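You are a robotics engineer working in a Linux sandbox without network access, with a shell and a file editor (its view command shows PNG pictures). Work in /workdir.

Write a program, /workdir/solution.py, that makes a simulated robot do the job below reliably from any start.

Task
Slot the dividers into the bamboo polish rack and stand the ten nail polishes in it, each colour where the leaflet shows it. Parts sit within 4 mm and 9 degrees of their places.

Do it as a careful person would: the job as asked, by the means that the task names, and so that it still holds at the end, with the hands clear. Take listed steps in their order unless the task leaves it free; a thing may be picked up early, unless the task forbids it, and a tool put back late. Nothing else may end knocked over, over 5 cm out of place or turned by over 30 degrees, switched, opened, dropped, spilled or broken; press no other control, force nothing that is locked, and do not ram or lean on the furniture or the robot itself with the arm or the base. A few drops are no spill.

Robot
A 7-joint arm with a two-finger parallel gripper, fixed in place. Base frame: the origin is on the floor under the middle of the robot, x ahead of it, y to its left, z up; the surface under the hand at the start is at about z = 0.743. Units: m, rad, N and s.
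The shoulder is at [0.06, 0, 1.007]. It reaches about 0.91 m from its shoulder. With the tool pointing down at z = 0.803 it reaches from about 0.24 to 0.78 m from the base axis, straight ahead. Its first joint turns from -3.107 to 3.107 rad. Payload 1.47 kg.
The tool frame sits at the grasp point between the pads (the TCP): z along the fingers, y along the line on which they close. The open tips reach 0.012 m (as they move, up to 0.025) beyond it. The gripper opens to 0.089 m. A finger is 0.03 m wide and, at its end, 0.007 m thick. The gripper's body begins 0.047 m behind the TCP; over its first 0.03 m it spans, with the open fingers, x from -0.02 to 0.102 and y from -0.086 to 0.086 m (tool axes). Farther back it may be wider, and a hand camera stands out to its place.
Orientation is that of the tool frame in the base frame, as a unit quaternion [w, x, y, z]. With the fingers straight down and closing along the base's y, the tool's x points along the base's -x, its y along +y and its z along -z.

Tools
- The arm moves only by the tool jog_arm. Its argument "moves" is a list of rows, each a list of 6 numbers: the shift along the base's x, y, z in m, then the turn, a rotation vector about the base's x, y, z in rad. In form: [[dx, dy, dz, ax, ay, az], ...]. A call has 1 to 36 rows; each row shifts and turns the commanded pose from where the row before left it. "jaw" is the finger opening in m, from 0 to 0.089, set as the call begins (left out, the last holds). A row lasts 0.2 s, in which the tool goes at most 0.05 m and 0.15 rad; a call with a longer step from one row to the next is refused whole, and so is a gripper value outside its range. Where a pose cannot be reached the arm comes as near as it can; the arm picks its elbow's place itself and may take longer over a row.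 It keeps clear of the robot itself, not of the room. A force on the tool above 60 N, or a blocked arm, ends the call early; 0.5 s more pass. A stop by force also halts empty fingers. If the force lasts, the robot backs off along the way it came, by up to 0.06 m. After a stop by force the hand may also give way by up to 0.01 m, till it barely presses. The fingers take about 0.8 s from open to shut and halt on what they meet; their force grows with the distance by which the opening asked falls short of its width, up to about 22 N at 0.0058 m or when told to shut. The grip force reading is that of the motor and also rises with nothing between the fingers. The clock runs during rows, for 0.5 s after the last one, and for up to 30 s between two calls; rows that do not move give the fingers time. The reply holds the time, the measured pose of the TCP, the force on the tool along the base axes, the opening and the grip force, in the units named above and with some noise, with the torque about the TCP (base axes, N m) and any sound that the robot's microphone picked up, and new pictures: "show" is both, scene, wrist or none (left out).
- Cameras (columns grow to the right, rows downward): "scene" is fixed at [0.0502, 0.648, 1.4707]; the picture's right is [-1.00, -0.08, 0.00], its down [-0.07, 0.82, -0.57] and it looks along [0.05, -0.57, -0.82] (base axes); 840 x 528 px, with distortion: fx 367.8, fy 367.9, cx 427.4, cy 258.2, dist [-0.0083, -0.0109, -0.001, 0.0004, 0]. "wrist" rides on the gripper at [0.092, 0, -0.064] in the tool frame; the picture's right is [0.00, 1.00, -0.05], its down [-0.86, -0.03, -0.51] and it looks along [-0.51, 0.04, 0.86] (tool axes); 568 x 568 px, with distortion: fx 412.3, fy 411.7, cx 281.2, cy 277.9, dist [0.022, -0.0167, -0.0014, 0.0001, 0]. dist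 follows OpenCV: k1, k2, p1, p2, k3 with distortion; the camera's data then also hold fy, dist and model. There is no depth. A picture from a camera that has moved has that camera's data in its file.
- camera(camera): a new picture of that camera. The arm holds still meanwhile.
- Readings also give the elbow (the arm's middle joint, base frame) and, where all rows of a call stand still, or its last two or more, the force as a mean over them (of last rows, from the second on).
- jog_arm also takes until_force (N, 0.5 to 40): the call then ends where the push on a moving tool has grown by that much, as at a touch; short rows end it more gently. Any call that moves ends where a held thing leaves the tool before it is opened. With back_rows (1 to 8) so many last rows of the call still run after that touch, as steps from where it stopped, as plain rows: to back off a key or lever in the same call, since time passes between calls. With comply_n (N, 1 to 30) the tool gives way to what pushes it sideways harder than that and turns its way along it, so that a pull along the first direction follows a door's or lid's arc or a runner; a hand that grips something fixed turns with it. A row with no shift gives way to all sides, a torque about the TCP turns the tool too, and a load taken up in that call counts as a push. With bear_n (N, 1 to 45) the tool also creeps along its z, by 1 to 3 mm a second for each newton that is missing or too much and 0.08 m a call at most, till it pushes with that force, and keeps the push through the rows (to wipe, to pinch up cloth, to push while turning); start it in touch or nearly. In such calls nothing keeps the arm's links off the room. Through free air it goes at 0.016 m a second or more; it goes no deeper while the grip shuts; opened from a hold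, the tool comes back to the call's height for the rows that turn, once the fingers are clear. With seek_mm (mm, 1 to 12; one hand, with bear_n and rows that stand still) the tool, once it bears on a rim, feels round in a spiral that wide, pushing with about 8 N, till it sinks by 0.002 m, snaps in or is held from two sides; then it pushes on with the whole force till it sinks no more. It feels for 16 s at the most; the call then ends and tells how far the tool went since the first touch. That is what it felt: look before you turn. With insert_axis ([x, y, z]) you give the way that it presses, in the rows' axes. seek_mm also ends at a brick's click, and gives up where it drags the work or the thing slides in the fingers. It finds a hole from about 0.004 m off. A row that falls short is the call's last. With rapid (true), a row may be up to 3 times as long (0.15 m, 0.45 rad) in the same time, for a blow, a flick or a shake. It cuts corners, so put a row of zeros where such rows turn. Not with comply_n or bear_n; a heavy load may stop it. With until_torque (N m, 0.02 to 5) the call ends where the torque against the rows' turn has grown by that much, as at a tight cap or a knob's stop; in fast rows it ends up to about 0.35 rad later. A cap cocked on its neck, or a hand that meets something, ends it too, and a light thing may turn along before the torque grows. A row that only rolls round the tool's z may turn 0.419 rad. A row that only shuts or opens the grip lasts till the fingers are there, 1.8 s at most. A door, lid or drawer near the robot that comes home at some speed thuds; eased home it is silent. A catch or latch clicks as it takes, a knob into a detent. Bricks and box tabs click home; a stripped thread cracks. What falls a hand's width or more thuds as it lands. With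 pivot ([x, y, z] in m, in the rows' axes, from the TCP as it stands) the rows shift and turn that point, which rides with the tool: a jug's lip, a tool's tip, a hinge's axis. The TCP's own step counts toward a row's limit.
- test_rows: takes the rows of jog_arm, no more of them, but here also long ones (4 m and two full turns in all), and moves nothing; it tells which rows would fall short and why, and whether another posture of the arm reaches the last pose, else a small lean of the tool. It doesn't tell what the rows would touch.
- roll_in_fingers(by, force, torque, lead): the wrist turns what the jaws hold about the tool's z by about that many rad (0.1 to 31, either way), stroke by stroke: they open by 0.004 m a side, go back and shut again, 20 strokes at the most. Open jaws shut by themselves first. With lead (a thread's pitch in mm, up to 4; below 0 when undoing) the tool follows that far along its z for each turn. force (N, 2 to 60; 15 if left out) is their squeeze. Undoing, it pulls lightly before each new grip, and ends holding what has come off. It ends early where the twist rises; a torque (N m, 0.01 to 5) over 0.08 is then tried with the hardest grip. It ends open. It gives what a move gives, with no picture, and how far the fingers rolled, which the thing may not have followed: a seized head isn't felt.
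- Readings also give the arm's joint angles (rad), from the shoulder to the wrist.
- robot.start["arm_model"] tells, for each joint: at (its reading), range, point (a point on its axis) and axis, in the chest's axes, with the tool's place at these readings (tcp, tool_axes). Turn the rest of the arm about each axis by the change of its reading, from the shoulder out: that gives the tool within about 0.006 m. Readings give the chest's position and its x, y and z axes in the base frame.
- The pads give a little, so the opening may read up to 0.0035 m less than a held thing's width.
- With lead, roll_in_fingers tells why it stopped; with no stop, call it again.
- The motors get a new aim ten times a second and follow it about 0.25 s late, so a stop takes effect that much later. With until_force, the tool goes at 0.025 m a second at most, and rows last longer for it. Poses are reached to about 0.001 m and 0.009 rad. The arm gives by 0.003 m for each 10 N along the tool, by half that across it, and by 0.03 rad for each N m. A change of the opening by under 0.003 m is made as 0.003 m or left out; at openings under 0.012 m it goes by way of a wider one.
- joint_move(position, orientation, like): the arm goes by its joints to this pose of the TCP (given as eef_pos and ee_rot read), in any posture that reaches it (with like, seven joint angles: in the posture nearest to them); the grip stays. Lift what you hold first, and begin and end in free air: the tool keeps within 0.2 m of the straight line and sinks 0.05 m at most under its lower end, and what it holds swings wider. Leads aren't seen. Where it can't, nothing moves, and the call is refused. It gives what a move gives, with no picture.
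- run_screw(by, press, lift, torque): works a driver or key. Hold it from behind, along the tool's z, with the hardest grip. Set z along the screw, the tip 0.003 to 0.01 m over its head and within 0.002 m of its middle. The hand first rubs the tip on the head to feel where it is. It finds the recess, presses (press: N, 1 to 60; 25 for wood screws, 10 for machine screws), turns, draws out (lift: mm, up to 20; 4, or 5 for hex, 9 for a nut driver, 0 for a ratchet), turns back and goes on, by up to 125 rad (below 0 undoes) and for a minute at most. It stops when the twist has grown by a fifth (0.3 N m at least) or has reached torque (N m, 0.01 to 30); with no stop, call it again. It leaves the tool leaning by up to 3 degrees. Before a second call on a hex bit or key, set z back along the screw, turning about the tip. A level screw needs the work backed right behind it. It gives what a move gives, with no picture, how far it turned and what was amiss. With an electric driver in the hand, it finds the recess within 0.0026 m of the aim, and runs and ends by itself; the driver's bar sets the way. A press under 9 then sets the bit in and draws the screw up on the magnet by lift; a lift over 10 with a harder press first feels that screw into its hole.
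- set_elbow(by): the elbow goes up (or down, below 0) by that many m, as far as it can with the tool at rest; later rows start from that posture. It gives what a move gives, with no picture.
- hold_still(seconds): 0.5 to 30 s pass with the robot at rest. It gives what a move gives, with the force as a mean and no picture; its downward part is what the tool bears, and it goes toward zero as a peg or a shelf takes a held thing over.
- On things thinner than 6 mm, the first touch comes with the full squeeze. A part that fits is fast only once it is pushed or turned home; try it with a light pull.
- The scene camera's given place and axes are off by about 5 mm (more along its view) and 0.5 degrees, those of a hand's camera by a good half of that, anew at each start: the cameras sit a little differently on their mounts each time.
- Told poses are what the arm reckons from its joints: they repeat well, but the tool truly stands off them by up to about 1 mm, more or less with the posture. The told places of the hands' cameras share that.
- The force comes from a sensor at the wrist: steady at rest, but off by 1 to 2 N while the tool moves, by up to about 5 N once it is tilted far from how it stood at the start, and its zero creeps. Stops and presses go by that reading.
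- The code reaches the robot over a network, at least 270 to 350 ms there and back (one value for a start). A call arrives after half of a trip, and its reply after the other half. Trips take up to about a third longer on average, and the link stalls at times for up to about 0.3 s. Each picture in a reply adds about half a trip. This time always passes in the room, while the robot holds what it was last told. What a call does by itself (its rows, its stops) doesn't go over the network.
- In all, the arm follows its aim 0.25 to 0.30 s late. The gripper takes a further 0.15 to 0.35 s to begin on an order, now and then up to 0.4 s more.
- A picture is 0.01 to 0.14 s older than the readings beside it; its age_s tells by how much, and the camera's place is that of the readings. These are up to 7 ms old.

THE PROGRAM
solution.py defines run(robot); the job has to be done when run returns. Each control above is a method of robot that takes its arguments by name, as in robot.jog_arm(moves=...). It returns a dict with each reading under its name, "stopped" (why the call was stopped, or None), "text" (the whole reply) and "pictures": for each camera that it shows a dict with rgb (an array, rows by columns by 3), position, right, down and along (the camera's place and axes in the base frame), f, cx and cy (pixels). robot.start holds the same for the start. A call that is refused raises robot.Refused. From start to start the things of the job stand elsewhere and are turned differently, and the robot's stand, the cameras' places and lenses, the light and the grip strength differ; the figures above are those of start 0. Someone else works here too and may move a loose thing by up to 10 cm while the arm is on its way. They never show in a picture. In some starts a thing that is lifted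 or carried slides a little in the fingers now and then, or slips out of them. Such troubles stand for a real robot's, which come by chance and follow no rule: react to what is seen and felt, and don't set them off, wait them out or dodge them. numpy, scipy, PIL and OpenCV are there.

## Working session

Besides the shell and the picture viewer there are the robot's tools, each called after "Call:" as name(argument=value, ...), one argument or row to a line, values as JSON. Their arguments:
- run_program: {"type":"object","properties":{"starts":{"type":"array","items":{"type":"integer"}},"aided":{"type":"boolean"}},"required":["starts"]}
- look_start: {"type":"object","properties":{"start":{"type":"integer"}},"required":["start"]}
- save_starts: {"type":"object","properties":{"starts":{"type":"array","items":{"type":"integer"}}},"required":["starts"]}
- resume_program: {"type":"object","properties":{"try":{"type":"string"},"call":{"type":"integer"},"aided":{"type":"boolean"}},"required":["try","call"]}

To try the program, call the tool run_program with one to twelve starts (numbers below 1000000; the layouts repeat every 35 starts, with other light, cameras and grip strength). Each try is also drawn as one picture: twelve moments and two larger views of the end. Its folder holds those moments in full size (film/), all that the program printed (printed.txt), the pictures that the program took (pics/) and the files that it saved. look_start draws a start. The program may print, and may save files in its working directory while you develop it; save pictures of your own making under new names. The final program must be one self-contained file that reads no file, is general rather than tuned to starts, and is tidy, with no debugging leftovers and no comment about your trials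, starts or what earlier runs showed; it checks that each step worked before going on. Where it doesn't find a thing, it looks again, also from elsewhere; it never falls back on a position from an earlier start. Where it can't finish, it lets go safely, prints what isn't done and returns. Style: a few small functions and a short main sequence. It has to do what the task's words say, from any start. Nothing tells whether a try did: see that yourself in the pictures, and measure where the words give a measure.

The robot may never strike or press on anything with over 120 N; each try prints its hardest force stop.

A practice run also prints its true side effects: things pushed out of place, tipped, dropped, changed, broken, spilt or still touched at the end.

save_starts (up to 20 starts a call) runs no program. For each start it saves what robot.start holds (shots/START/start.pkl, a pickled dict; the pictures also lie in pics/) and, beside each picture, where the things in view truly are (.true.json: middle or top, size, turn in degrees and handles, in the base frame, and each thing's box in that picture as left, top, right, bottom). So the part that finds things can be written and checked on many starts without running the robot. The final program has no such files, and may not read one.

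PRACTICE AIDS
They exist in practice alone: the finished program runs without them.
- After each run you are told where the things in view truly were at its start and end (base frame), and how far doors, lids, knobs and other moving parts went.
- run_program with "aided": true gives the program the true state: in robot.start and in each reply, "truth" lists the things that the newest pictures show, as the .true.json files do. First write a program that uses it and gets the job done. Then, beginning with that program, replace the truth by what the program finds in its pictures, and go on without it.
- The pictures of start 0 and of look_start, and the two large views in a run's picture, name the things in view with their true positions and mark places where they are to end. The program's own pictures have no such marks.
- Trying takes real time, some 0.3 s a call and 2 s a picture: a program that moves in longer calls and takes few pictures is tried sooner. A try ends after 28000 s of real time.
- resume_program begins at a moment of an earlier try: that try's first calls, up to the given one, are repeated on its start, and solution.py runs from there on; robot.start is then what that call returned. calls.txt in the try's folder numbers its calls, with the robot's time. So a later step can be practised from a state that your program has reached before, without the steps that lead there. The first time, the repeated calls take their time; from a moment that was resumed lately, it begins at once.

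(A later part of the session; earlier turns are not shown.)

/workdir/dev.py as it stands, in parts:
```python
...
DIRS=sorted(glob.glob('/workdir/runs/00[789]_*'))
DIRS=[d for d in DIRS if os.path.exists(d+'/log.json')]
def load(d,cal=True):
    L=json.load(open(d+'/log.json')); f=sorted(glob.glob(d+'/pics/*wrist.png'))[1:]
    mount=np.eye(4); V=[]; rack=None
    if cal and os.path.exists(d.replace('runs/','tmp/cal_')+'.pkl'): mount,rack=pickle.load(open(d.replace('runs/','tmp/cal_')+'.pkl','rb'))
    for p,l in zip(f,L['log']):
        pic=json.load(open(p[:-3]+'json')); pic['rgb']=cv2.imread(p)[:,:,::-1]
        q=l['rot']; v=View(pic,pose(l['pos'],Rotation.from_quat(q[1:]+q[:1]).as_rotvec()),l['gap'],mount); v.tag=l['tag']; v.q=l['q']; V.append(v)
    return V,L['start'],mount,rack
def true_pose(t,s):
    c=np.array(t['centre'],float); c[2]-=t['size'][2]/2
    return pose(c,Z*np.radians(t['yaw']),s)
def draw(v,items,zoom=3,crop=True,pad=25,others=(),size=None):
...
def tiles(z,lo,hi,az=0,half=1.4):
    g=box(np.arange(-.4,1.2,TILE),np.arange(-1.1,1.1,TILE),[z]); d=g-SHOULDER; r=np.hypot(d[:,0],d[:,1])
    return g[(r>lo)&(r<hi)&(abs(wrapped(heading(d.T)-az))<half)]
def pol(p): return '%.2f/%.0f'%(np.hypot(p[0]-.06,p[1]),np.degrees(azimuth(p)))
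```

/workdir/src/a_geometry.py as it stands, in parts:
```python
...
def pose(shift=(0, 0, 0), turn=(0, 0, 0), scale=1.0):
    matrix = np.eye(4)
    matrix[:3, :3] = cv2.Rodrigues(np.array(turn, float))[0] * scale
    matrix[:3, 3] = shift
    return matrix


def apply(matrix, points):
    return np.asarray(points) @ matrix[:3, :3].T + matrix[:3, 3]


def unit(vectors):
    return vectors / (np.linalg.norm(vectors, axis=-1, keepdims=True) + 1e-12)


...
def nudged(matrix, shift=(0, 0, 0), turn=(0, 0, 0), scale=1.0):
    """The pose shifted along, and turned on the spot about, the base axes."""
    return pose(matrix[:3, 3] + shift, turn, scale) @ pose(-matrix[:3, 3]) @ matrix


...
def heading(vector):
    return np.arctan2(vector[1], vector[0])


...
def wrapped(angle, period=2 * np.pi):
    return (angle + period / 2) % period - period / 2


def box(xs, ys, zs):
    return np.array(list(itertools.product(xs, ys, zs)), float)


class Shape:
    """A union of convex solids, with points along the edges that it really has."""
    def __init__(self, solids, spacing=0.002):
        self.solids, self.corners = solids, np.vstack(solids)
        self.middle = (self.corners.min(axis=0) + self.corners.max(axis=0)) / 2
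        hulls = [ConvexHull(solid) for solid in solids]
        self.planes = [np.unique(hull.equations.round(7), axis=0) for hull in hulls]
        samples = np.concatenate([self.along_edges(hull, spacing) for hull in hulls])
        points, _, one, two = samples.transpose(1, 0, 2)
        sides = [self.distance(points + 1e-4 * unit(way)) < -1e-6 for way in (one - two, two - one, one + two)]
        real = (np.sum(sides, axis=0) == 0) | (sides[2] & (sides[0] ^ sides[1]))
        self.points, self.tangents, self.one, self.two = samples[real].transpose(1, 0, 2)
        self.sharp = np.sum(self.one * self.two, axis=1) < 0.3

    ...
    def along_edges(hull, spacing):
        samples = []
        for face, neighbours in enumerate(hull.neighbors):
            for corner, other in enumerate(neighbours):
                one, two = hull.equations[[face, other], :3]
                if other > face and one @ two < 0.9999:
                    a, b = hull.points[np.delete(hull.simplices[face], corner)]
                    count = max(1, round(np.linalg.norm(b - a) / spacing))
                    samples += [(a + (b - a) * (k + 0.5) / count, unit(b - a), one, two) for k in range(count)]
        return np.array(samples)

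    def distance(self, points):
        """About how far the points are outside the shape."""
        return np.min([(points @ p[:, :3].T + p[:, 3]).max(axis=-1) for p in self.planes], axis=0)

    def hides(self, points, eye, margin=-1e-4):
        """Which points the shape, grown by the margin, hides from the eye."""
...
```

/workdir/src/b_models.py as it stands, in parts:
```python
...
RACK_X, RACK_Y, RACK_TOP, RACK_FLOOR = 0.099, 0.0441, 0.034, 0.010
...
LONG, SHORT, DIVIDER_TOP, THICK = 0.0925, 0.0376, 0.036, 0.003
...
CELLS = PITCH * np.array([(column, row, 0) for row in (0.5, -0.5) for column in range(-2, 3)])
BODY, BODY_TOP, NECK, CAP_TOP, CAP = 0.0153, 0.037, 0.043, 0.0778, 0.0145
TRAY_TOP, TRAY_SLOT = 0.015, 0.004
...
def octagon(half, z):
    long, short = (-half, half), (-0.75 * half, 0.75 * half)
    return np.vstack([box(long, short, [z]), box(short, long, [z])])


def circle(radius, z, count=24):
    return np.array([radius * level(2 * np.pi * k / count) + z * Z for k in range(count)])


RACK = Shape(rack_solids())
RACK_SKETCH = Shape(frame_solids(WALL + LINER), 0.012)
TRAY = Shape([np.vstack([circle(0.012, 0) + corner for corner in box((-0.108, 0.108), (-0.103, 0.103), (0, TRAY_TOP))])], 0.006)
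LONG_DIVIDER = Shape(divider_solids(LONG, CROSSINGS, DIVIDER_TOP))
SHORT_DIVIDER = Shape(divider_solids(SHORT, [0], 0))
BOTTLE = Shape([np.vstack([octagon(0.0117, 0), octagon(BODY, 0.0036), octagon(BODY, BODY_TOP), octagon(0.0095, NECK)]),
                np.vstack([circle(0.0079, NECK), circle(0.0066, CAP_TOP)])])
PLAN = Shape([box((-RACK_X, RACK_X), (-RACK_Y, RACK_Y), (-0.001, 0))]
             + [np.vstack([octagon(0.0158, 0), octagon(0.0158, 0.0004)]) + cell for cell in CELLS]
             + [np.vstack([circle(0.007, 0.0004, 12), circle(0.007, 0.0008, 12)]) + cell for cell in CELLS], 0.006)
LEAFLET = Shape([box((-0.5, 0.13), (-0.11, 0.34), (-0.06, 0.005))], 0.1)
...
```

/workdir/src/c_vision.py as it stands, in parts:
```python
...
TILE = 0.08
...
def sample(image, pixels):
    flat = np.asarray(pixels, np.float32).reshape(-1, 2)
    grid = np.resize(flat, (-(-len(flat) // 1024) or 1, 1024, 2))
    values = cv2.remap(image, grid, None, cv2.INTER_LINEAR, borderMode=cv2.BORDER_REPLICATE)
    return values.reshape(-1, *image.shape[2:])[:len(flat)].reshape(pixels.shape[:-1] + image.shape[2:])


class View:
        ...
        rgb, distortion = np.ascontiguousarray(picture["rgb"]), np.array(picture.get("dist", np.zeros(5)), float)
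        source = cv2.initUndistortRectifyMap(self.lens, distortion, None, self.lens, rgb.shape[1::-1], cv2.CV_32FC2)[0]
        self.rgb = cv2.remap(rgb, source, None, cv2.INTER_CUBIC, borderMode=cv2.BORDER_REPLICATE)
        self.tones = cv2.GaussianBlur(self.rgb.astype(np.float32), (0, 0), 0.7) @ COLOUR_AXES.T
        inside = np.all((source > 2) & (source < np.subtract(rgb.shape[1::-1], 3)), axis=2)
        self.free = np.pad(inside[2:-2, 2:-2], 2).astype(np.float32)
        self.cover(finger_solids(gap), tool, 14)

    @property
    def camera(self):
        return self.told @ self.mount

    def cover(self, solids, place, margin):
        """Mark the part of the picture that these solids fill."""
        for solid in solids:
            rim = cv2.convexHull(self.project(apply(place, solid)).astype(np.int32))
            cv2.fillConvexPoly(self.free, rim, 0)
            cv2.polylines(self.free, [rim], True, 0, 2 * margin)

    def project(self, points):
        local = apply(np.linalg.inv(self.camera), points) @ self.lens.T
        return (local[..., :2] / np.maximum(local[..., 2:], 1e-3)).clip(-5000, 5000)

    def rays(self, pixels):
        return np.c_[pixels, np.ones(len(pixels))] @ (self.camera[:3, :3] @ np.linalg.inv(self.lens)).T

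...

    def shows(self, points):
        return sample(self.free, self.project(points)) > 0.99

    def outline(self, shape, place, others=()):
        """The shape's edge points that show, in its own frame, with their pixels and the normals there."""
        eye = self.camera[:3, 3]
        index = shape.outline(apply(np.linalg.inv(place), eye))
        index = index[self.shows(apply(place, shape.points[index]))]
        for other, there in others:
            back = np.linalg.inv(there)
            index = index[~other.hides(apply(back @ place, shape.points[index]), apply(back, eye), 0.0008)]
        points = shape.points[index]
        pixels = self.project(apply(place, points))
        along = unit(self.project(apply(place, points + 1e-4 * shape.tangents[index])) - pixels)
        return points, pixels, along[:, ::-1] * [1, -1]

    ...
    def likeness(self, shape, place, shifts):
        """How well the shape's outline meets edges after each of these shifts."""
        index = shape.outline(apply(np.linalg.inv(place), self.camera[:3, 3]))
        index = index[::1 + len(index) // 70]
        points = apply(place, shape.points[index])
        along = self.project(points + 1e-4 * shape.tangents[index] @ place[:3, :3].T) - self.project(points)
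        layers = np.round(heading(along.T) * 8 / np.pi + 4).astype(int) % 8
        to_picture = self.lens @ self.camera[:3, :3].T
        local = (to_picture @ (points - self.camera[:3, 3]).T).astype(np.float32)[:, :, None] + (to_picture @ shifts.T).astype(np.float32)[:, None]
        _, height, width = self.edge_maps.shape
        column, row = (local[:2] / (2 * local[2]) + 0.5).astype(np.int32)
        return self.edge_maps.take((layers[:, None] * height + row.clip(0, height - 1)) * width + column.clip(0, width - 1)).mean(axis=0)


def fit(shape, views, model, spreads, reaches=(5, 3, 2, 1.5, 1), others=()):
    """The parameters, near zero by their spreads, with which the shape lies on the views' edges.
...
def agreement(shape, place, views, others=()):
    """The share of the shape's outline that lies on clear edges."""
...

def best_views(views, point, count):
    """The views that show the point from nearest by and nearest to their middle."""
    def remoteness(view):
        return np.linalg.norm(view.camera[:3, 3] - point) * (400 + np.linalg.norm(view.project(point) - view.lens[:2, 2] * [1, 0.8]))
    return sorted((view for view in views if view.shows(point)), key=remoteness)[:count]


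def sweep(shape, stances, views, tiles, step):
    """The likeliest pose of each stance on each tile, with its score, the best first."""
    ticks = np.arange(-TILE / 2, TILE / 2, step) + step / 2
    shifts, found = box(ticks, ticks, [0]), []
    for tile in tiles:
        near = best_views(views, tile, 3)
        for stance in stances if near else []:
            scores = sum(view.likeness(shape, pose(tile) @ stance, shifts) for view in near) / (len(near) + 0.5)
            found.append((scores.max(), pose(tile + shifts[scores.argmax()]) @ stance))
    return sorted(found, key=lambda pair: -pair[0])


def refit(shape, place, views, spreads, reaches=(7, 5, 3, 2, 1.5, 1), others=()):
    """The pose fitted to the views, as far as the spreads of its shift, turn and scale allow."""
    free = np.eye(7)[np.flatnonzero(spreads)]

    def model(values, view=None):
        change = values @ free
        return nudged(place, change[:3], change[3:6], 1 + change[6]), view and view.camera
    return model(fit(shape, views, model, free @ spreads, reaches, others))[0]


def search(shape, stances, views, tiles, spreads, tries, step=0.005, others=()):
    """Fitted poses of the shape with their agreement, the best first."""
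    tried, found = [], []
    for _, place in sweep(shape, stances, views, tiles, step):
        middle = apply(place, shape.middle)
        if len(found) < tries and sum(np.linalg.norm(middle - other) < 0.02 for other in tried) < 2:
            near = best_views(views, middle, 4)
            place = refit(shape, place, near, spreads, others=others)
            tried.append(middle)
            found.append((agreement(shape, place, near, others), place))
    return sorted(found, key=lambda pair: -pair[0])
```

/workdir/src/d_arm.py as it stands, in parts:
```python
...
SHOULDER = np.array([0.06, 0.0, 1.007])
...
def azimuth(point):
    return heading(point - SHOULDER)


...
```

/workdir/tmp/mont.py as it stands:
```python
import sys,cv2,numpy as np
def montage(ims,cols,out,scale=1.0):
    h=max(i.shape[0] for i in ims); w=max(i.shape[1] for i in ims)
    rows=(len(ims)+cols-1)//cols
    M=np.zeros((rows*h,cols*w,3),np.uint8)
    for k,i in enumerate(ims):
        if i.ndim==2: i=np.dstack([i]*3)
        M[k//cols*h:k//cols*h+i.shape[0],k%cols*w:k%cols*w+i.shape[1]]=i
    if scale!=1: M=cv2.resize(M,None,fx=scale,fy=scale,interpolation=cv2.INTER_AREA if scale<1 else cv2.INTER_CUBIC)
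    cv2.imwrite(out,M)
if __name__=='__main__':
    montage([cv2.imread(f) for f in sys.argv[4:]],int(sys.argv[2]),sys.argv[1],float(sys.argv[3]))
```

```bash
cd /workdir && python3 - <<'E'
s=open('src/c_vision.py').read()
a=s.index('def search(')
s=s[:a]+'''def search(shape, stances, views, tiles, spreads, tries, others=(), possible=lambda place: True):
    """Fitted poses of the shape with their agreement, the best first."""
    tried, found = [], []
    for _, place in sweep(shape, stances, views, tiles):
        middle = apply(place, shape.middle)
        if len(found) < tries and sum(np.linalg.norm(middle - other) < 0.02 for other in tried) < 3 and possible(place):
            near = best_views(views, middle, 4)
            place = refit(shape, place, near, spreads, others=others)
            tried.append(middle)
            found.append((agreement(shape, place, near, others), place))
    return sorted(found, key=lambda pair: -pair[0])


'''
s=s.replace("def sweep(shape, stances, views, tiles, step):","def sweep(shape, stances, views, tiles, step=0.004):")
s=s.replace('''        for other, there in others:
            back = np.linalg.inv(there)
''','''        for other, there in others:
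            if np.linalg.norm(there[:2, 3] - place[:2, 3]) > shape.radius + other.radius + 0.05:
                continue
            back = np.linalg.inv(there)
''')
open('src/c_vision.py','w').write(s)
s=open('src/a_geometry.py').read()
s=s.replace("        hulls = [Conv","        self.radius = np.linalg.norm(self.corners, axis=1).max()\n        hulls = [Conv")
open('src/a_geometry.py','w').write(s)
E
cat > tmp/t5.py <<'E'
exec(open('/workdir/dev.py').read())
FLAT=[.01,.01,0,0,0,.1,0]
def show(F,T,shape,n):
    done=[];o=[]
    for a,p in F:
        c=apply(p,shape.middle)
        if any(np.linalg.norm(c-q)<.025 for q in done): continue
        done.append(c); e=min([np.linalg.norm(c-t['centre']) for t in T]+[1])
        o.append('%.0f'%(a*100)+('' if e<.004 or not T else '*'))
    return ' '.join(o[:n])
for d in DIRS[int(sys.argv[1])::2]:
    V,T,m,R=load(d); vs=[v for v in V if v.tag in('find','A','B','leaf')]; az=azimuth(R[:3,3]); s=np.linalg.norm(R[:3,0]); z=R[2,3]
    t0=time.time(); out=d[-7:]
    F=search(PLAN,[pose(turn=Z*(az-np.pi/2+a))@pose(turn=X*np.radians(60),scale=.694) for a in np.radians(np.arange(-48,49,8))],vs,tiles(z+.06,.65,1.15,az,.6),[.02,.02,.003,.03,0,.1,.01],8)
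    out+=' plan '+show(F,[],PLAN,2)+' '+pol(F[0][1][:3,3])
    vs=[v for v in vs if v.tag!='leaf']
    F=search(TRAY,[pose(turn=Z*a,scale=s) for a in np.radians(np.arange(0,180,4))],vs,tiles(z,.35,.9,az,1),FLAT,15)
    out+=' | tray '+show(F,[],TRAY,3); trays=[]
    for a,p in F:
        if len(trays)<2 and all(np.linalg.norm((p-q)[:3,3])>.2 for q in trays): trays.append(p)
    others=[(RACK,R)]+[(TRAY,p) for p in trays]
    tl=tiles(z+TRAY_SLOT*s,.3,1,az,1.1); tl=tl[np.min([np.linalg.norm(tl-p[:3,3],axis=1) for p in trays],axis=0)<.17]
    F=search(LONG_DIVIDER,[pose(turn=Z*a,scale=s) for a in np.radians(np.arange(0,180,4))],vs,tl,FLAT,12,others)
    out+=' | long '+show(F,T[1:2],LONG_DIVIDER,3)
    F=search(SHORT_DIVIDER,[pose(turn=Z*a,scale=s) for a in np.radians(np.arange(0,180,6))],vs,tl,FLAT,30,others)
    out+=' | short '+show(F,T[2:6],SHORT_DIVIDER,6)
    sup=lambda p:abs(apply(p,BOTTLE.corners)[:,2].min()-z-TRAY_TOP*s*any(TRAY.distance(apply(np.linalg.inv(q)@p,Z*.02)*[1,1,0]+Z*.007)<0 for q in trays))<.005
    tl=tiles(z,.27,.95,az,1.1)
    F=search(BOTTLE,[pose(Z*h*s,Z*a,s) for h in (0,TRAY_TOP) for a in np.radians(np.arange(0,90,18))],vs,tl,FLAT,45,others,sup)
    out+=' | up '+show(F,[t for t in T[6:] if t['tilt']<20],BOTTLE,12)
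    F=search(BOTTLE,[pose(Z*(h+BODY)*s,Z*a)@pose(turn=Y*np.pi/2,scale=s) for h in (0,TRAY_TOP) for a in np.radians(np.arange(0,360,12))],vs,tl,FLAT,25,others,sup)
    out+=' | lie '+show(F,[t for t in T[6:] if t['tilt']>20]+[T[0]],BOTTLE,5)
    print(out,'t%.0f'%(time.time()-t0),flush=True)
E
python3 tmp/t5.py 0 & python3 tmp/t5.py 1; wait
```

```text
_start8 plan 83 51 0.91/-17 | tray 81 79 58 | long 75 66* 62* | short 88 88 87 87 68* 67* | up 87 84 83 83 83 83 82 79 77 68 54* 40* | lie 41* 40* 38* 38* 36* t30
start31 plan 86 60 0.80/22 | tray 88 81 45 | long 84 65* 64* | short 86 85 82 82 81* 80* | up 87 85 85 85 84 52* 52* 47* 45* 44* 43* 43* | lie 88 78 77 69 63* t34
_start1 plan 85 70 0.87/35 | tray 89 85 47 | long 83 69* 69* | short 90 88 80* 79* 76* 76* | up 90 89 88 87 87 86 84 83 82 81 48* 43* | lie 42* 39* 38* 37* 36* t33
_start0 plan 82 69 0.86/31 | tray 86 80 55 | long 80 63* 49* | short 85 83 81 81 78* 77* | up 87 86 85 84 83 80 80 79 77 69 50* 44* | lie 41* 40* 39* 35* 35* t32
start11 plan 82 54 0.85/37 | tray 84 81 48 | long 79 71* 66* | short 90 89 87 86 75* 72* | up 92 88 88 86 86 85 85 85 85 78 59* 53* | lie 44* 43* 40* 40* 39* t31
start10 plan 84 69 0.86/23 | tray 85 83 58 | long 87 72* 67* | short 90 90 88 86 82* 80* | up 90 89 88 88 86 86 85 84 82 77 56* 48* | lie 42* 37* 37* 37* 35* t33
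start18 plan 85 61 0.94/19 | tray 89 80 61 | long 85 70* 53* | short 90 90 86 84* 82* 74* | up 89 89 89 87 86 84 82 82 78 46* 41* 40* | lie 79 47* 42* 40* 40* t33
start12 plan 87 70 0.96/24 | tray 85 85 47 | long 73 69* 65* | short 87 85 84 68* 64* 62* | up 92 89 87 87 87 86 82 80 78 40* 39* 39* | lie 80 56* 49* 42* 39* t33
_start3 plan 88 55 0.98/23 | tray 81 80 57 | long 82 74* 69* | short 89 87 87 87 78* 77* | up 88 86 86 85 83 83 82 82 81 76 40* 37* | lie 42* 41* 40* 40* 38* t31
start20 plan 75 71 0.89/-5 | tray 84 83 53 | long 88 73* 69* | short 90 89* 87 86 83* 79* | up 90 86 85 85 84 84 82 80 73 45* 43* 43* | lie 42* 41* 39* 39* 38* t33
start34 plan 83 39 0.80/29 | tray 83 83 54 | long 83 69* 67* | short 86 85 79* 77* 75* 55* | up 88 84 84 83 82 82 72 50* 50* 50* 48* 39* | lie 90 83 58 52* 50* t32
start32 plan 85 68 0.94/25 | tray 80 79 49 | long 80 68* 66* | short 88 87 87 85 79* 71* | up 89 86 85 83 82 81 80 78 74 44* 43* 40* | lie 54* 42* 40* 40* 38* t34
_start6 plan 78 66 0.86/19 | tray 83 71 61 | long 84 65* 64* | short 90 88 86 82 82* 80* | up 85 84 84 83 81 81 81 77 66 53* 43* 42* | lie 80 56* 42* 39* 38* t32
_start4 plan 86 69 0.91/23 | tray 82 73 48 | long 87 64* 61* | short 89 87 85 84 83* 79* | up 89 87 85 85 83 83 81 81 73 43* 41* 40* | lie 80 54* 47* 40* 39* t29
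```

```bash
cd /workdir && python3 - <<'E'
s=open('src/a_geometry.py').read()
s=s.replace("round(np.linalg.norm(b - a) / spacing))","round(np.linalg.norm((b - a) / spacing)))")
open('src/a_geometry.py','w').write(s)
s=open('src/b_models.py').read()
s=s.replace("CROSSINGS, DIVIDER_TOP))","CROSSINGS, DIVIDER_TOP), (0.005, 0.001, 0.002))").replace("SHORT, [0], 0))","SHORT, [0], 0), (0.005, 0.001, 0.002))")
open('src/b_models.py','w').write(s)
s=open('src/c_vision.py').read()
a=s.index('def sweep('); b=s.index('def refit(')
s=s[:a]+'''def sweep(shape, stances, views, tiles):
    """The likeliest pose of each stance on each quarter of each tile, the best first."""
    ticks = np.arange(0.002, TILE / 2, 0.004)
    shifts, found = box((-TILE / 2, 0), (-TILE / 2, 0), [0])[:, None] + box(ticks, ticks, [0]), []
    for tile in tiles:
        near = best_views(views, tile + 0.02 * Z, 3)
        for stance in stances if near else []:
            scores = sum(view.likeness(shape, pose(tile) @ stance, shifts.reshape(-1, 3)) for view in near) / (len(near) + 0.5)
            found += [(row.max(), tile + quarter[row.argmax()], stance) for quarter, row in zip(shifts, scores.reshape(4, -1))]
    return [pose(spot) @ stance for _, spot, stance in sorted(found, key=lambda entry: -entry[0])[:2000]]


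'''+s[b:]
s=s.replace("for _, place in sweep(","for place in sweep(")
s=s.replace('''    def outline(self, shape, place, others=()):''','''    def sees(self, points, others):
        """Which of the points are in the picture with none of the other things before them."""
        seen = self.shows(points)
        for shape, place in others if len(points) else []:
            if np.linalg.norm((points - place[:3, 3])[:, :2], axis=1).min() < shape.radius + 0.04:
                back = np.linalg.inv(place)
                seen &= ~shape.hides(apply(back, points), apply(back, self.eye), 0.0008)
        return seen

    def outline(self, shape, place, others=()):''')
a=s.index("        eye = self.camera[:3, 3]\n        index = shape.outline"); b=s.index("        points = shape.points[index]\n        pixels")
s=s[:a]+'''        index = shape.outline(apply(np.linalg.inv(place), self.eye))
        index = index[self.sees(apply(place, shape.points[index]), others)]
'''+s[b:]
s=s.replace('''    def cover(self''','''    @property
    def eye(self):
        return self.camera[:3, 3]

    def cover(self''')
s=s.replace("self.camera[:3, 3]))","self.eye))").replace("(points - self.camera[:3, 3])","(points - self.eye)").replace("view.camera[:3, 3]","view.eye")
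a=s.index("    def rays("); b=s.index("    def shows(")
s=s[:a]+s[b:]
open('src/c_vision.py','w').write(s)
E
cat > src/e_scene.py <<'E'
# ---------------------------------------------------------------- what stands where

ON_ITS_SUPPORT = (0.01, 0.01, 0, 0, 0, 0.1, 0)
SEEN = 0.6


def turned(count, period, scale, tilt=np.eye(4)):
    """Stances with this tilt, turned in even steps about the vertical."""
    return [pose(turn=Z * period * k / count, scale=scale) @ tilt for k in range(count)]


def resting(shape, turn):
    """The pose in which the shape, turned like this, rests with its middle over the origin."""
    return pose(-apply(turn, shape.middle) * [1, 1, 0] - Z * apply(turn, shape.corners)[:, 2].min()) @ turn


def sector(z, near, far, facing, half_angle):
    """The tiles in a sector round the robot."""
    ticks = np.arange(-1.2, 1.2, TILE)
    tiles = box(ticks, ticks, [z])
    radii = np.hypot(*(tiles - SHOULDER).T[:2])
    return tiles[(radii > near) & (radii < far) & (abs(wrapped(heading((tiles - SHOULDER).T) - facing)) < half_angle)]


def paint(views, points, others=()):
    """The colour at these points, as the better lit views show it."""
    seen = [(view, points[view.sees(points, others)]) for view in best_views(views, points.mean(axis=0), 5)]
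    colours = [np.median(sample(view.rgb, view.project(spots)), axis=0) for view, spots in seen if len(spots) > 0.15 * len(points)]
    return np.mean(sorted(colours, key=sum)[len(colours) // 2:] or [np.zeros(3)], axis=0)


def colour_costs(wanted, seen):
    """How unlike each wanted colour each seen one is, where each set has a light of its own."""
    def tints(colours):
        logs = np.log(colours / np.mean(colours, axis=0) + 0.25)
        return logs - 0.6 * logs.mean(axis=1, keepdims=True)
    return np.sum((tints(wanted)[:, None] - tints(seen)) ** 2, axis=2)


class Thing:
    """A part of the kit. `seat` is its place in the rack's frame; once `seated`, it moves with the rack."""

    def __init__(self, shape, place):
        self.shape, self.pose, self.name, self.seat, self.seated = shape, place, "part", None, False


class Scene:
    """The rack, the trays, the leaflet and the parts, as last seen."""

    def __init__(self, rack):
        self.rack, self.table, self.scale = rack, rack[2, 3], np.linalg.norm(rack[:3, 0])
        self.facing, self.things = azimuth(rack[:3, 3]), []

    def all(self, shape):
        return [thing for thing in self.things if thing.shape is shape]

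    def obstacles(self, without=None):
        return [(RACK, self.rack)] + [(thing.shape, self.rack @ thing.seat if thing.seated else thing.pose)
                                      for thing in self.things if thing is not without]

    def support(self, point):
        """The height of the table or the tray under the point."""
        on_tray = any(TRAY.distance(apply(np.linalg.inv(tray.pose), point) * [1, 1, 0] + TRAY.middle) < 0 for tray in self.all(TRAY))
        return self.table + on_tray * TRAY_TOP * self.scale

    def possible(self, shape, place, without=None):
        """Whether a thing could rest like this among the others."""
        middle, points = apply(place, shape.middle), apply(place, np.vstack([shape.points[::5], shape.middle]))
        sunk = self.support(middle) - apply(place, shape.corners)[:, 2].min()
        slotted = shape in (LONG_DIVIDER, SHORT_DIVIDER) and place[2, 2] > 0.5
        return abs(sunk - slotted * (TRAY_TOP - TRAY_SLOT)) < 0.005 and all(
            other.distance(apply(np.linalg.inv(there), points)).min() > (-0.004 if other is BOTTLE else -0.001)
            for other, there in self.obstacles(without)
            if np.linalg.norm(there[:3, 3] - middle) < other.radius + shape.radius and not (slotted and other is TRAY))

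    def gather(self, shape, count, stances, views, tiles):
        """Add things of this shape that the views show, till there are so many."""
        missing = count - len(self.all(shape))
        possible = functools.partial(self.possible, shape)
        for score, place in search(shape, stances, views, tiles, ON_ITS_SUPPORT, 12 + 4 * missing, self.obstacles(), possible) if missing else []:
            if score > SEEN and len(self.all(shape)) < count and possible(place):
                self.things.append(Thing(shape, place))

    def bottle_stances(self):
        """Lists of stances: standing, lying on a face, lying on a chamfer."""
        lying = [resting(BOTTLE, pose(turn=Y * np.pi / 2) @ pose(turn=Z * roll)) for roll in (0, np.pi / 4)]
        ways = [turned(6, np.pi / 2, self.scale)] + [turned(30, 2 * np.pi, self.scale, tilt) for tilt in lying]
        return [[pose(Z * up * self.scale) @ stance for stance in way for up in (0, TRAY_TOP)] for way in ways]

    def find_parts(self, views):
        """Look for what is still missing; True once all is found."""
        tiles = sector(self.table, 0.25, 0.97, self.facing, 1.15)
        self.gather(TRAY, 2, turned(45, np.pi, self.scale), views, tiles)
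        slotted = [pose(Z * TRAY_SLOT, Z * heading(tray.pose[:3, axis]), self.scale) for tray in self.all(TRAY) for axis in (0, 1)]
        self.gather(LONG_DIVIDER, 1, slotted, views, tiles)
        self.gather(SHORT_DIVIDER, 4, slotted, views, tiles)
        for stances in self.bottle_stances():
            self.gather(BOTTLE, 10, stances, views, tiles)
        return [len(self.all(shape)) for shape in (LONG_DIVIDER, SHORT_DIVIDER, BOTTLE)] == [1, 4, 10]

    def read_leaflet(self, views):
        """The ten colours in the leaflet's view from above, the back row first; None if it does not show."""
        stances = [pose(turn=Z * (self.facing + turn)) @ pose(turn=X * PLAN_TILT, scale=PLAN_SCALE) for turn in np.radians(range(-138, -40, 8))]
        tiles = sector(self.table + PLAN_HEIGHT, 0.6, 1.2, self.facing, 0.7)
        for score, plan in search(PLAN, stances, views, tiles, (0.02, 0.02, 0.003, 0.03, 0.03, 0.1, 0.01), 12)[:1]:
            if score > 0.72:
                self.things.append(Thing(LEAFLET, plan))
                return np.array([paint(views, apply(plan, cell + circle(0.012, 0))) for cell in CELLS])
        return None

    def colour(self, bottle, views):
        skin = np.vstack([octagon(0.0135, 0.0415)] + [octagon(BODY + 0.0012, z) for z in (0.01, 0.02, 0.03)])
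        return paint(views, apply(bottle.pose, skin), self.obstacles())

    def label_shade(self, rack, views):
        """How light the middle of the rack's front wall is, beside the rest of that wall; None if it does not show."""
        shades = []
        for view in views:
            label, wall = (apply(rack, box(xs, [-RACK_Y], (0.013, 0.017, 0.021))) for xs in (np.linspace(-0.02, 0.02, 9), (-0.06, -0.045, 0.045, 0.06)))
            label, wall = (points[view.sees(points, self.obstacles()[1:])] for points in (label, wall))
            if len(label) > 12 and len(wall) > 5 and unit(label[0] - view.eye) @ rack[:3, 1] > 0.2:
                dark, light = (np.median(sample(view.tones, view.project(points))[:, 0]) for points in (label, wall))
                shades.append(dark / (light + 1))
        return np.median(shades) if shades else None


E
sed -i 's/^TRAY_TOP, TRAY_SLOT = .*/&\nPLAN_SCALE, PLAN_TILT, PLAN_HEIGHT = 0.694, np.radians(60), 0.06/' src/b_models.py
cat > tmp/t6.py <<'E'
exec(open('/workdir/dev.py').read())
def margin(C):
    r,c=linear_sum_assignment(C); best=C[r,c].sum(); m=[]
    for i,j in zip(r,c):
        D=C.copy(); D[i,j]=99; a,b=linear_sum_assignment(D); m.append(D[a,b].sum()-best)
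    return best,min(m),int(np.argmin(m))
for d in DIRS[int(sys.argv[1])::2]:
    V,T,m,R=load(d); vs=[v for v in V if v.tag in('find','A','B','leaf','rack')]
    t0=time.time(); sc=Scene(R); W=sc.read_leaflet(vs); ok=sc.find_parts(vs)
    cs=np.array([t['centre'] for t in T[:16]]); out=d[-7:]+' %s'%ok
    idx={t:np.linalg.norm(cs-apply(t.pose,t.shape.middle),axis=1) for t in sc.things if t.shape not in(TRAY,LEAFLET)}
    out+=' n%d err %.1f'%(len({e.argmin() for e in idx.values()}),max(e.min() for e in idx.values())*1000)
    B=sc.all(BOTTLE); S=np.array([sc.colour(b,vs) for b in B]); C=colour_costs(W,S); r,c=linear_sum_assignment(C)
    pickle.dump((W,S,[idx[b].argmin()-6 for b in B],[t['name'] for t in T[6:16]]),open(d.replace('runs/','tmp/col_')+'.pkl','wb'))
    b,mg,k=margin(C)
    out+=' colours %s %.2f margin %.2f %s'%(all(idx[B[j]].argmin()==6+i for i,j in zip(r,c)),b,mg,T[6+k]['name'][:6])
    print(out,'label',np.array([sc.label_shade(R@pose(turn=Z*a),vs) for a in(0,np.pi)],float),'t%.0f'%(time.time()-t0),flush=True)
E
python3 tmp/t6.py 0 & python3 tmp/t6.py 1; wait
```

```text
_start8 True n14 err 1.3 colours True 2.53 margin 0.07 red na label [0.743 0.994] t24
start31 True n13 err 0.9 colours False 1.13 margin 0.01 orange label [  nan 0.969] t37
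_start1 True n14 err 1.1 colours True 2.14 margin 0.03 black  label [  nan 0.976] t27
_start0 True n13 err 1.1 colours True 1.83 margin 0.05 red na label [0.707 0.991] t26
start11 True n13 err 1.5 colours True 1.75 margin 0.01 purple label [0.949 0.968] t24
start10 True n14 err 0.7 colours False 1.23 margin 0.03 pink n label [0.643 1.017] t26
start18 True n14 err 1.4 colours True 2.68 margin 0.01 pink n label [0.565 0.997] t35
start12 True n13 err 2.2 colours True 1.16 margin 0.03 red na label [0.738   nan] t36
_start3 True n13 err 2.0 colours True 1.36 margin 0.05 red na label [0.886 1.   ] t24
start20 True n13 err 1.2 colours False 1.71 margin 0.05 teal n label [0.926 1.034] t25
start34 True n13 err 2.5 colours False 1.92 margin 0.02 pink n label [0.897 1.01 ] t43
start32 True n13 err 1.6 colours True 2.20 margin 0.04 purple label [0.722 0.982] t44
_start6 True n14 err 1.9 colours True 1.30 margin 0.03 purple label [0.758 0.964] t34
_start4 True n14 err 1.9 colours True 1.14 margin 0.04 purple label [0.691 1.015] t32
```

```bash
cd /workdir && python3 - <<'E'
exec(open('/workdir/dev.py').read())
rows=[]
for f in sorted(glob.glob('tmp/col_*.pkl')):
    W,S,i,n=pickle.load(open(f,'rb')); o=np.argsort(n); S=S[np.argsort(i)]
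    rows.append(np.vstack([W[o],[[255,255,255]],S[o]]))
sw=cv2.resize(np.array(rows).astype(np.uint8)[:,:,::-1],(840,420),interpolation=cv2.INTER_NEAREST)
ims=[]
for d in DIRS[:14:2]:
    V,T,m,R=load(d)
    u,w=np.meshgrid(np.arange(-.07,.07,.0005),np.arange(.034,0.004,-.0005)); P=apply(R,np.dstack([u,0*u-RACK_Y,w]))
    vs=sorted([v for v in V if v.shows(P[30,140]) and v.tag in('find','A','B','leaf','rack')],key=lambda v:-unit(P[30,140]-v.eye)@R[:3,1])
    print([round(float(unit(P[30,140]-v.eye)@R[:3,1]),2) for v in vs[:3]],end=' ')
    ims.append(np.hstack([sample(v.rgb,v.project(P))[:60,:280,::-1] for v in vs[:3]]))
montage([sw,np.vstack(ims)],2,'tmp/m.jpg',1)
E
```

```text
[0.18, 0.16, 0.0] [0.49, 0.27, 0.18] [0.21, 0.04, -0.05] [0.51, 0.33, 0.33] [0.52, 0.35, 0.22] [0.68, 0.52, 0.44] [0.41, 0.26, 0.1] 
```

View /workdir/tmp/m.jpg

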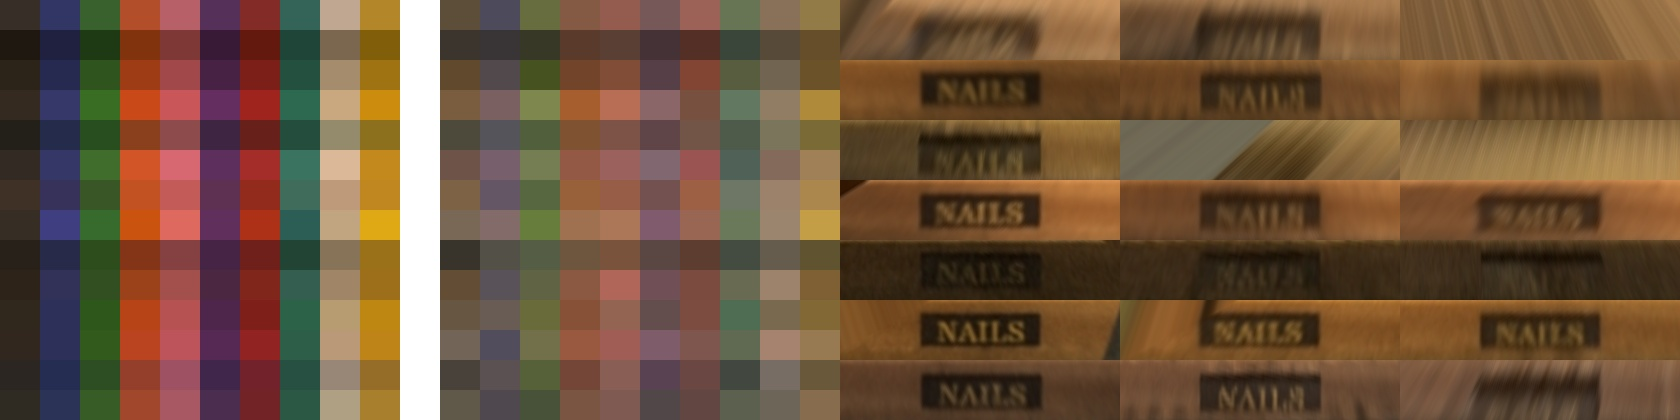

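```bash
cd /workdir && python3 - <<'E'
s=open('src/e_scene.py').read()
a=s.index("    def colour(self")
s=s[:a]+'''    def colour(self, bottle, views):
        inside = box((-0.007, 0, 0.007), (-0.007, 0, 0.007), (0.012, 0.02, 0.028, 0.034))
        return paint(views, apply(bottle.pose, inside), self.obstacles(bottle) + [(BOTTLE_CAP, bottle.pose)])

    def label_signs(self, rack, views):
        """Above zero where the views show the dark label on this pose's front wall, below zero where they show bare wood."""
        spots = apply(rack, box((-0.0265, 0.0265, -0.036, 0.036), [-RACK_Y], np.linspace(0.014, 0.025, 6)))
        signs = 0.0
        for view in views:
            slant = unit(spots.mean(axis=0) - view.eye) @ unit(rack[:3, 1])
            seen = view.sees(spots, self.obstacles()[1:]).reshape(2, -1).all(axis=0)
            if slant > 0.2 and seen.any():
                label, wood = sample(view.tones, view.project(spots))[:, 0].reshape(2, -1)[:, seen]
                signs += slant ** 2 * seen.mean() * np.clip(0.85 - np.median(label / (wood + 1e-3)), -0.15, 0.15)
        return signs


'''
s=s.replace("(-0.004 if other is BOTTLE else -0.001)","(0.0005 if slotted and other is not BOTTLE else -0.003)")
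open('src/e_scene.py','w').write(s)
s=open('src/b_models.py').read()
s=s.replace("BOTTLE = Shape(","BOTTLE_CAP = Shape([np.vstack([circle(0.0079, NECK), circle(0.0066, CAP_TOP)])])\nBOTTLE = Shape(")
s=s.replace("""octagon(0.0095, NECK)]),
                np.vstack([circle(0.0079, NECK), circle(0.0066, CAP_TOP)])])""","""octagon(0.0095, NECK)]),
                BOTTLE_CAP.corners])""")
open('src/b_models.py','w').write(s)
E
sed -i 's/label_shade/label_signs/' tmp/t6.py; python3 tmp/t6.py 0 & python3 tmp/t6.py 1; wait
```

```text
_start8 True n15 err 1.3 colours True 0.57 margin 0.29 red na label [ 0.02  -0.006] t23
start31 True n15 err 0.9 colours True 0.09 margin 0.18 orange label [ 0.    -0.049] t36
_start1 True n15 err 1.1 colours True 0.50 margin 0.23 yellow label [ 0.    -0.037] t26
_start0 True n15 err 1.1 colours True 0.09 margin 0.25 red na label [ 0.05  -0.024] t25
start11 True n15 err 1.5 colours True 0.26 margin 0.17 orange label [ 0.019 -0.028] t24
start10 True n15 err 0.7 colours True 0.04 margin 0.25 red na label [ 0.006 -0.07 ] t25
start18 True n15 err 1.4 colours True 0.55 margin 0.21 pink n label [ 0.005 -0.026] t35
start12 True n15 err 2.2 colours True 0.08 margin 0.21 orange label [0.084 0.   ] t36
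_start3 True n15 err 2.1 colours True 0.09 margin 0.25 pink n label [ 0.06  -0.094] t25
start20 True n15 err 1.2 colours True 0.16 margin 0.21 yellow label [ 0.047 -0.102] t26
start34 True n15 err 2.5 colours True 0.27 margin 0.23 red na label [ 0.075 -0.067] t44
start32 True n15 err 1.6 colours True 0.18 margin 0.31 pink n label [ 0.104 -0.027] t45
_start6 False n14 err 1.9 colours True 0.07 margin 0.20 red na label [ 0.089 -0.039] t35
_start4 True n15 err 1.9 colours True 0.10 margin 0.17 red na label [ 0.038 -0.073] t32
```

```bash
cd /workdir && python3 - <<'E'
exec(open('/workdir/dev.py').read())
D=[pickle.load(open(f,'rb')) for f in sorted(glob.glob('tmp/col_*.pkl'))]
for off in (.1,.25,.5):
  o=[]
  for k in (.4,.6,.75,.9):
    def tints(c):
        l=np.log(c/c.mean(0)+off); return l-k*l.mean(1,keepdims=True)
    w=[]
    for W,S,i,n in D:
        a,b=tints(W),tints(S[np.argsort(i)])
        w+=[((a[p]-a[q])@(b[p]-b[q])/np.sum((a[p]-a[q])**2),n[p][:3]+n[q][:3]) for p in range(10) for q in range(p)]
    o.append('%.2f %s'%min(w))
  print(off,o)
V,T,m,R=load('/workdir/runs/008_start6'); vs=[v for v in V if v.tag in('find','A','B','leaf','rack')]
sc=Scene(R); sc.read_leaflet(vs); sc.find_parts(vs)
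for t in sc.things: print(len(t.shape.points),apply(t.pose,t.shape.middle),round(agreement(t.shape,t.pose,best_views(vs,t.pose[:3,3],4),sc.obstacles(t)),2),end='; ')
for t in T[1:16]:
    if min(np.linalg.norm(apply(q.pose,q.shape.middle)-t['centre']) for q in sc.things)>.005:
        print(t); P=true_pose(t,sc.scale); sh=BOTTLE if 'nail' in t['name'] else SHORT_DIVIDER; near=best_views(vs,np.array(t['centre']),4)
        print(sc.possible(sh,P),[agreement(sh,P,[v],sc.obstacles()) for v in near])
        montage([draw(v,[(sh,P)],size=400) for v in near],4,'tmp/m.jpg')
E
```

```text
0.1 ['0.29 orayel', '0.26 orayel', '0.24 orayel', '0.24 orayel']
0.25 ['0.38 orayel', '0.34 orayel', '0.32 orayel', '0.31 orayel']
0.5 ['0.44 whiyel', '0.43 orayel', '0.40 orayel', '0.39 orayel']
44 [0.839 0.416 0.862] 0.07; 384 [0.737 0.005 0.749] 0.83; 384 [0.409 0.356 0.749] 0.75; 446 [0.781 0.057 0.764] 0.73; 198 [0.473 0.455 0.764] 0.85; 198 [0.427 0.43  0.764] 0.82; 198 [0.481 0.329 0.764] 0.78; 848 [0.278 0.404 0.798] 0.85; 848 [0.391 0.362 0.798] 0.84; 848 [ 0.716 -0.176  0.782] 0.84; 848 [ 0.611 -0.068  0.782] 0.81; 848 [0.38  0.209 0.798] 0.8; 848 [ 0.648 -0.005  0.798] 0.81; 848 [0.446 0.313 0.798] 0.76; 848 [0.75  0.    0.798] 0.75; 848 [0.337 0.34  0.798] 0.69; 848 [ 0.829 -0.197  0.757] 0.81; {'name': 'short divider', 'centre': [0.527, 0.354, 0.763], 'size': [0.078, 0.003, 0.038], 'yaw': 118.0, 'tilt': 0, 'foot_top_z': [0.744, 0.782]}
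True [np.float64(0.7447642424593093), np.float64(0.7483624965014913), np.float64(0.6393765031035235), np.float64(0.5702613806704024)]
```

View /workdir/tmp/m.jpg

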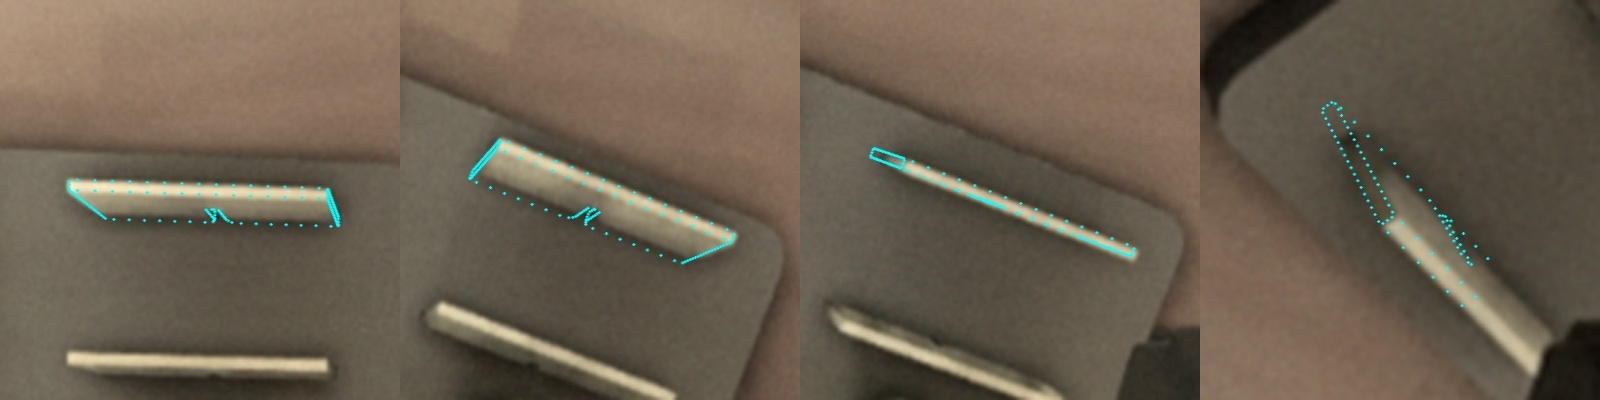

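```bash
cd /workdir && python3 - <<'E'
exec(open('/workdir/dev.py').read())
rows=[]
for f in sorted(glob.glob('tmp/col_*.pkl')):
    W,S,i,n=pickle.load(open(f,'rb')); o=np.argsort(n); S=S[np.argsort(i)]
    rows.append(np.vstack([W[o],[[255,255,255]],S[o]])); print(f[-10:-4],W[o][[3,9]].round().ravel(),S[o][[3,9]].round().ravel())
sw=cv2.resize(np.array(rows).astype(np.uint8)[:,:,::-1],(630,280),interpolation=cv2.INTER_NEAREST)
montage([sw],1,'tmp/m.jpg',1)
E
```

```text
tart31 [178.  79.  43. 179. 134.  43.] [223. 116.  59. 219. 178.  68.]
start8 [128.  52.  13. 130.  94.  11.] [156.  78.  43. 168. 127.  37.]
start0 [158.  60.  23. 160. 114.  18.] [193.  91.  45. 176. 129.  22.]
start1 [202.  74.  24. 204. 142.  15.] [250. 125.  49. 253. 220.  76.]
tart10 [138.  63.  29. 142. 113.  30.] [186.  94.  43. 206. 169.  46.]
tart11 [210.  85.  40. 195. 137.  29.] [240. 130.  89. 242. 203.  76.]
tart12 [194.  82.  33. 193. 136.  33.] [247. 124.  49. 239. 197.  56.]
tart18 [202.  83.  16. 222. 169.  22.] [252. 136.  76. 227. 174.  49.]
tart20 [133.  53.  24. 154. 113.  25.] [185.  96.  32. 184. 153.  48.]
start3 [156.  66.  26. 157. 112.  27.] [231.  98.  50. 217. 152.  33.]
tart32 [182.  68.  24. 190. 136.  18.] [219.  93.  42. 215. 159.  31.]
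tart34 [186.  69.  32. 192. 132.  25.] [231. 109.  67. 236. 178.  60.]
start4 [148.  63.  44. 150. 109.  40.] [187. 102.  74. 160. 126.  46.]
start6 [161.  72.  44. 168. 127.  44.] [166.  80.  50. 200. 162.  60.]
```

View /workdir/tmp/m.jpg

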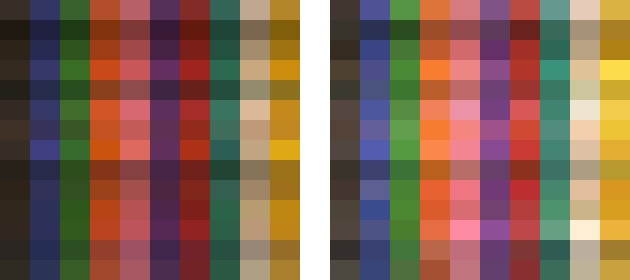

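```bash
cd /workdir && python3 - <<'E'
exec(open('/workdir/dev.py').read())
D=[pickle.load(open(f,'rb')) for f in sorted(glob.glob('tmp/col_*.pkl'))]
for off in (.1,.25,.5,1):
  o=[]
  for k in (.2,.35,.5,.8):
    def tints(c):
        c=c/c.mean(0)*[1.3,1,.6]; c0=c/[1.3,1,.6]; b=c0.mean(1,keepdims=True); ch=np.c_[c0[:,0]-c0[:,1],.4*(c0[:,1]-c0[:,2])]
        return np.c_[ch/(np.linalg.norm(ch,axis=1,keepdims=True)+off)*(1+off),k*np.log(b+.1)]
    w=[]
    for W,S,i,n in D:
        a,b=tints(W),tints(S[np.argsort(i)])
        w+=[((a[p]-a[q])@(b[p]-b[q])/np.sum((a[p]-a[q])**2),n[p][:3]+n[q][:3],(a[p]-a[q])@(b[p]-b[q])) for p in range(10) for q in range(p)]
    o.append('%.2f %s'%min(w)[:2]+' %.2f %s'%min(x[::-1] for x in w)[:2])
  print(off,o)
E
```

```text
0.1 ['0.61 whibla 0.03 whitea', '0.63 redpin 0.05 orared', '0.61 redpin 0.07 orared', '0.59 redpin 0.07 teagre']
0.25 ['0.59 pinpur 0.04 orared', '0.59 whiyel 0.05 orared', '0.59 whiyel 0.06 orared', '0.57 whiyel 0.06 teagre']
0.5 ['0.55 pinpur 0.03 orared', '0.56 whiyel 0.04 orared', '0.55 whiyel 0.05 orared', '0.53 whiyel 0.05 teagre']
1 ['0.52 pinpur 0.03 orared', '0.53 whiyel 0.04 orared', '0.52 whiyel 0.05 teagre', '0.49 gretea 0.04 teagre']
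```

```bash
cd /workdir && python3 - <<'E'
s=open('src/c_vision.py').read()
a=s.index('def best_views('); b=s.index('def sweep(')
s=s[:a]+'''def best_views(views, points, count):
    """The views that show most of the points, from nearest by and nearest to their middle."""
    middle, ranks = points.mean(axis=0), {}
    for view in views:
        share = view.shows(points).mean()
        if share > 0.35:
            aside = np.linalg.norm(view.project(middle) - view.lens[:2, 2] * [1, 0.8])
            ranks[view] = np.linalg.norm(view.eye - middle) * (400 + aside) / share ** 3
    return sorted(ranks, key=ranks.get)[:count]


'''+s[b:]
s=s.replace("near = best_views(views, tile + 0.02 * Z, 3)","near = best_views(views, tile + circle(max(TILE / 2, 0.8 * shape.radius), 0.02, 8), 3)")
s=s.replace("near = best_views(views, middle, 4)","near = best_views(views, apply(place, shape.corners), 4)")
open('src/c_vision.py','w').write(s)
s=open('src/e_scene.py').read()
s=s.replace("best_views(views, points.mean(axis=0), 5)","best_views(views, points, 5)")
s=s.replace('''        logs = np.log(colours / np.mean(colours, axis=0) + 0.25)
        return logs - 0.6 * logs.mean(axis=1, keepdims=True)
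''','''        red, green, blue = (colours / np.mean(colours, axis=0)).T
        hue = np.c_[red - green, 0.4 * (green - blue)]
        return np.c_[hue / (np.linalg.norm(hue, axis=1, keepdims=True) + 0.2), 0.4 * np.log(red + green + blue + 0.3)]
''')
open('src/e_scene.py','w').write(s)
E
cat > tmp/t7.py <<'E'
exec(open('/workdir/dev.py').read())
def calib(rack,views,reaches):
    def model(x,v): return nudged(rack,x[:3],Z*x[3],1+x[4]), v.camera@pose(x[5:8],x[8:])
    x=fit(RACK,views,model,[.01]*3+[.05,.03]+[.003]*3+[.005]*3,reaches)
    return model(x,views[0])[0],pose(x[5:8],x[8:])
for d in DIRS[int(sys.argv[1])::2]:
    V,T,m,R=load(d); m0=m.copy(); m[:]=np.eye(4); out=d[-7:]; t0=time.time()
    st=[s for k in(.94,.98,1.02,1.06) for s in turned(30,np.pi,k)]
    for v,a in zip([v for v in V if v.tag=='find'],np.radians([-25,0,25,50])):
        F=search(RACK_SKETCH,st,[v],sector(.743,.35,.8,a,.3),(.01,.01,0,0,0,.1,.05),10)
        sc,p=F[0]; e=np.linalg.norm((p-R)[:2,3]); out+=' | %.2f%s'%(sc,'*' if e>.015 else '')
        if e<.015:
            vs=[v]+[w for w in V if w.tag=='rack']+best_views([w for w in V if w.tag in 'AB'],apply(p,RACK.corners),3)
            q,mm=calib(p,vs,(14,12,10,8,6,4,3,2,1.5,1,1)); m[:]=mm
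            out+=' -> %.2f %s'%(agreement(RACK,q,vs),((q-R)[:3,3]*1000).round(1)); m[:]=np.eye(4)
    print(out,'t%.0f'%(time.time()-t0),flush=True)
E
python3 tmp/t7.py 0 & python3 tmp/t7.py 1; wait
```

```text
_start8 | 0.76 -> 0.77 [ 0.  -0.   0.1] | 0.48* | 0.31* | 0.34* t6
start31 | 0.38* | 0.25* | 0.70 -> 0.78 [ 0.1 -0.   0. ] | 0.38* t6
_start1 | 0.39* | 0.41* | 0.76 -> 0.85 [-0.1  0.1 -0.5] | 0.71 -> 0.85 [-0.1  0.1 -0.4] t7
_start0 | 0.31* | 0.34* | 0.69 -> 0.74 [-0.   0.   0.2] | 0.66 -> 0.74 [-0.  0.  0.] t7
start10 | 0.42* | 0.28* | 0.81 -> 0.82 [ 0. -0.  0.] | 0.47* t6
start11 | 0.40* | 0.36* | 0.77 -> 0.81 [ 0.1  0.1 -0.2] | 0.76 -> 0.82 [ 0.1  0.1 -0. ] t8
start12 | 0.34* | 0.28* | 0.77 -> 0.80 [ 0.  -0.   0.7] | 0.37* t6
start18 | 0.42* | 0.31* | 0.72 -> 0.82 [ 0.   0.  -0.1] | 0.37* t6
start20 | 0.36* | 0.73 -> 0.80 [-0.  -0.   0.1] | 0.37* | 0.40* t6
_start3 | 0.35* | 0.28* | 0.72 -> 0.76 [ 0. -0. -0.] | 0.44* t6
start32 | 0.38* | 0.32* | 0.76 -> 0.77 [ 0.  -0.   0.5] | 0.34* t6
start34 | 0.33* | 0.44* | 0.74 -> 0.78 [-0.  -0.1 -0.3] | 0.65 -> 0.78 [-0.  -0.1 -0.3] t8
_start4 | 0.34* | 0.26* | 0.75 -> 0.78 [-0.  -0.   0.1] | 0.32* t7
_start6 | 0.44* | 0.28* | 0.73 -> 0.77 [0.  0.1 0. ] | 0.42* t7
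```

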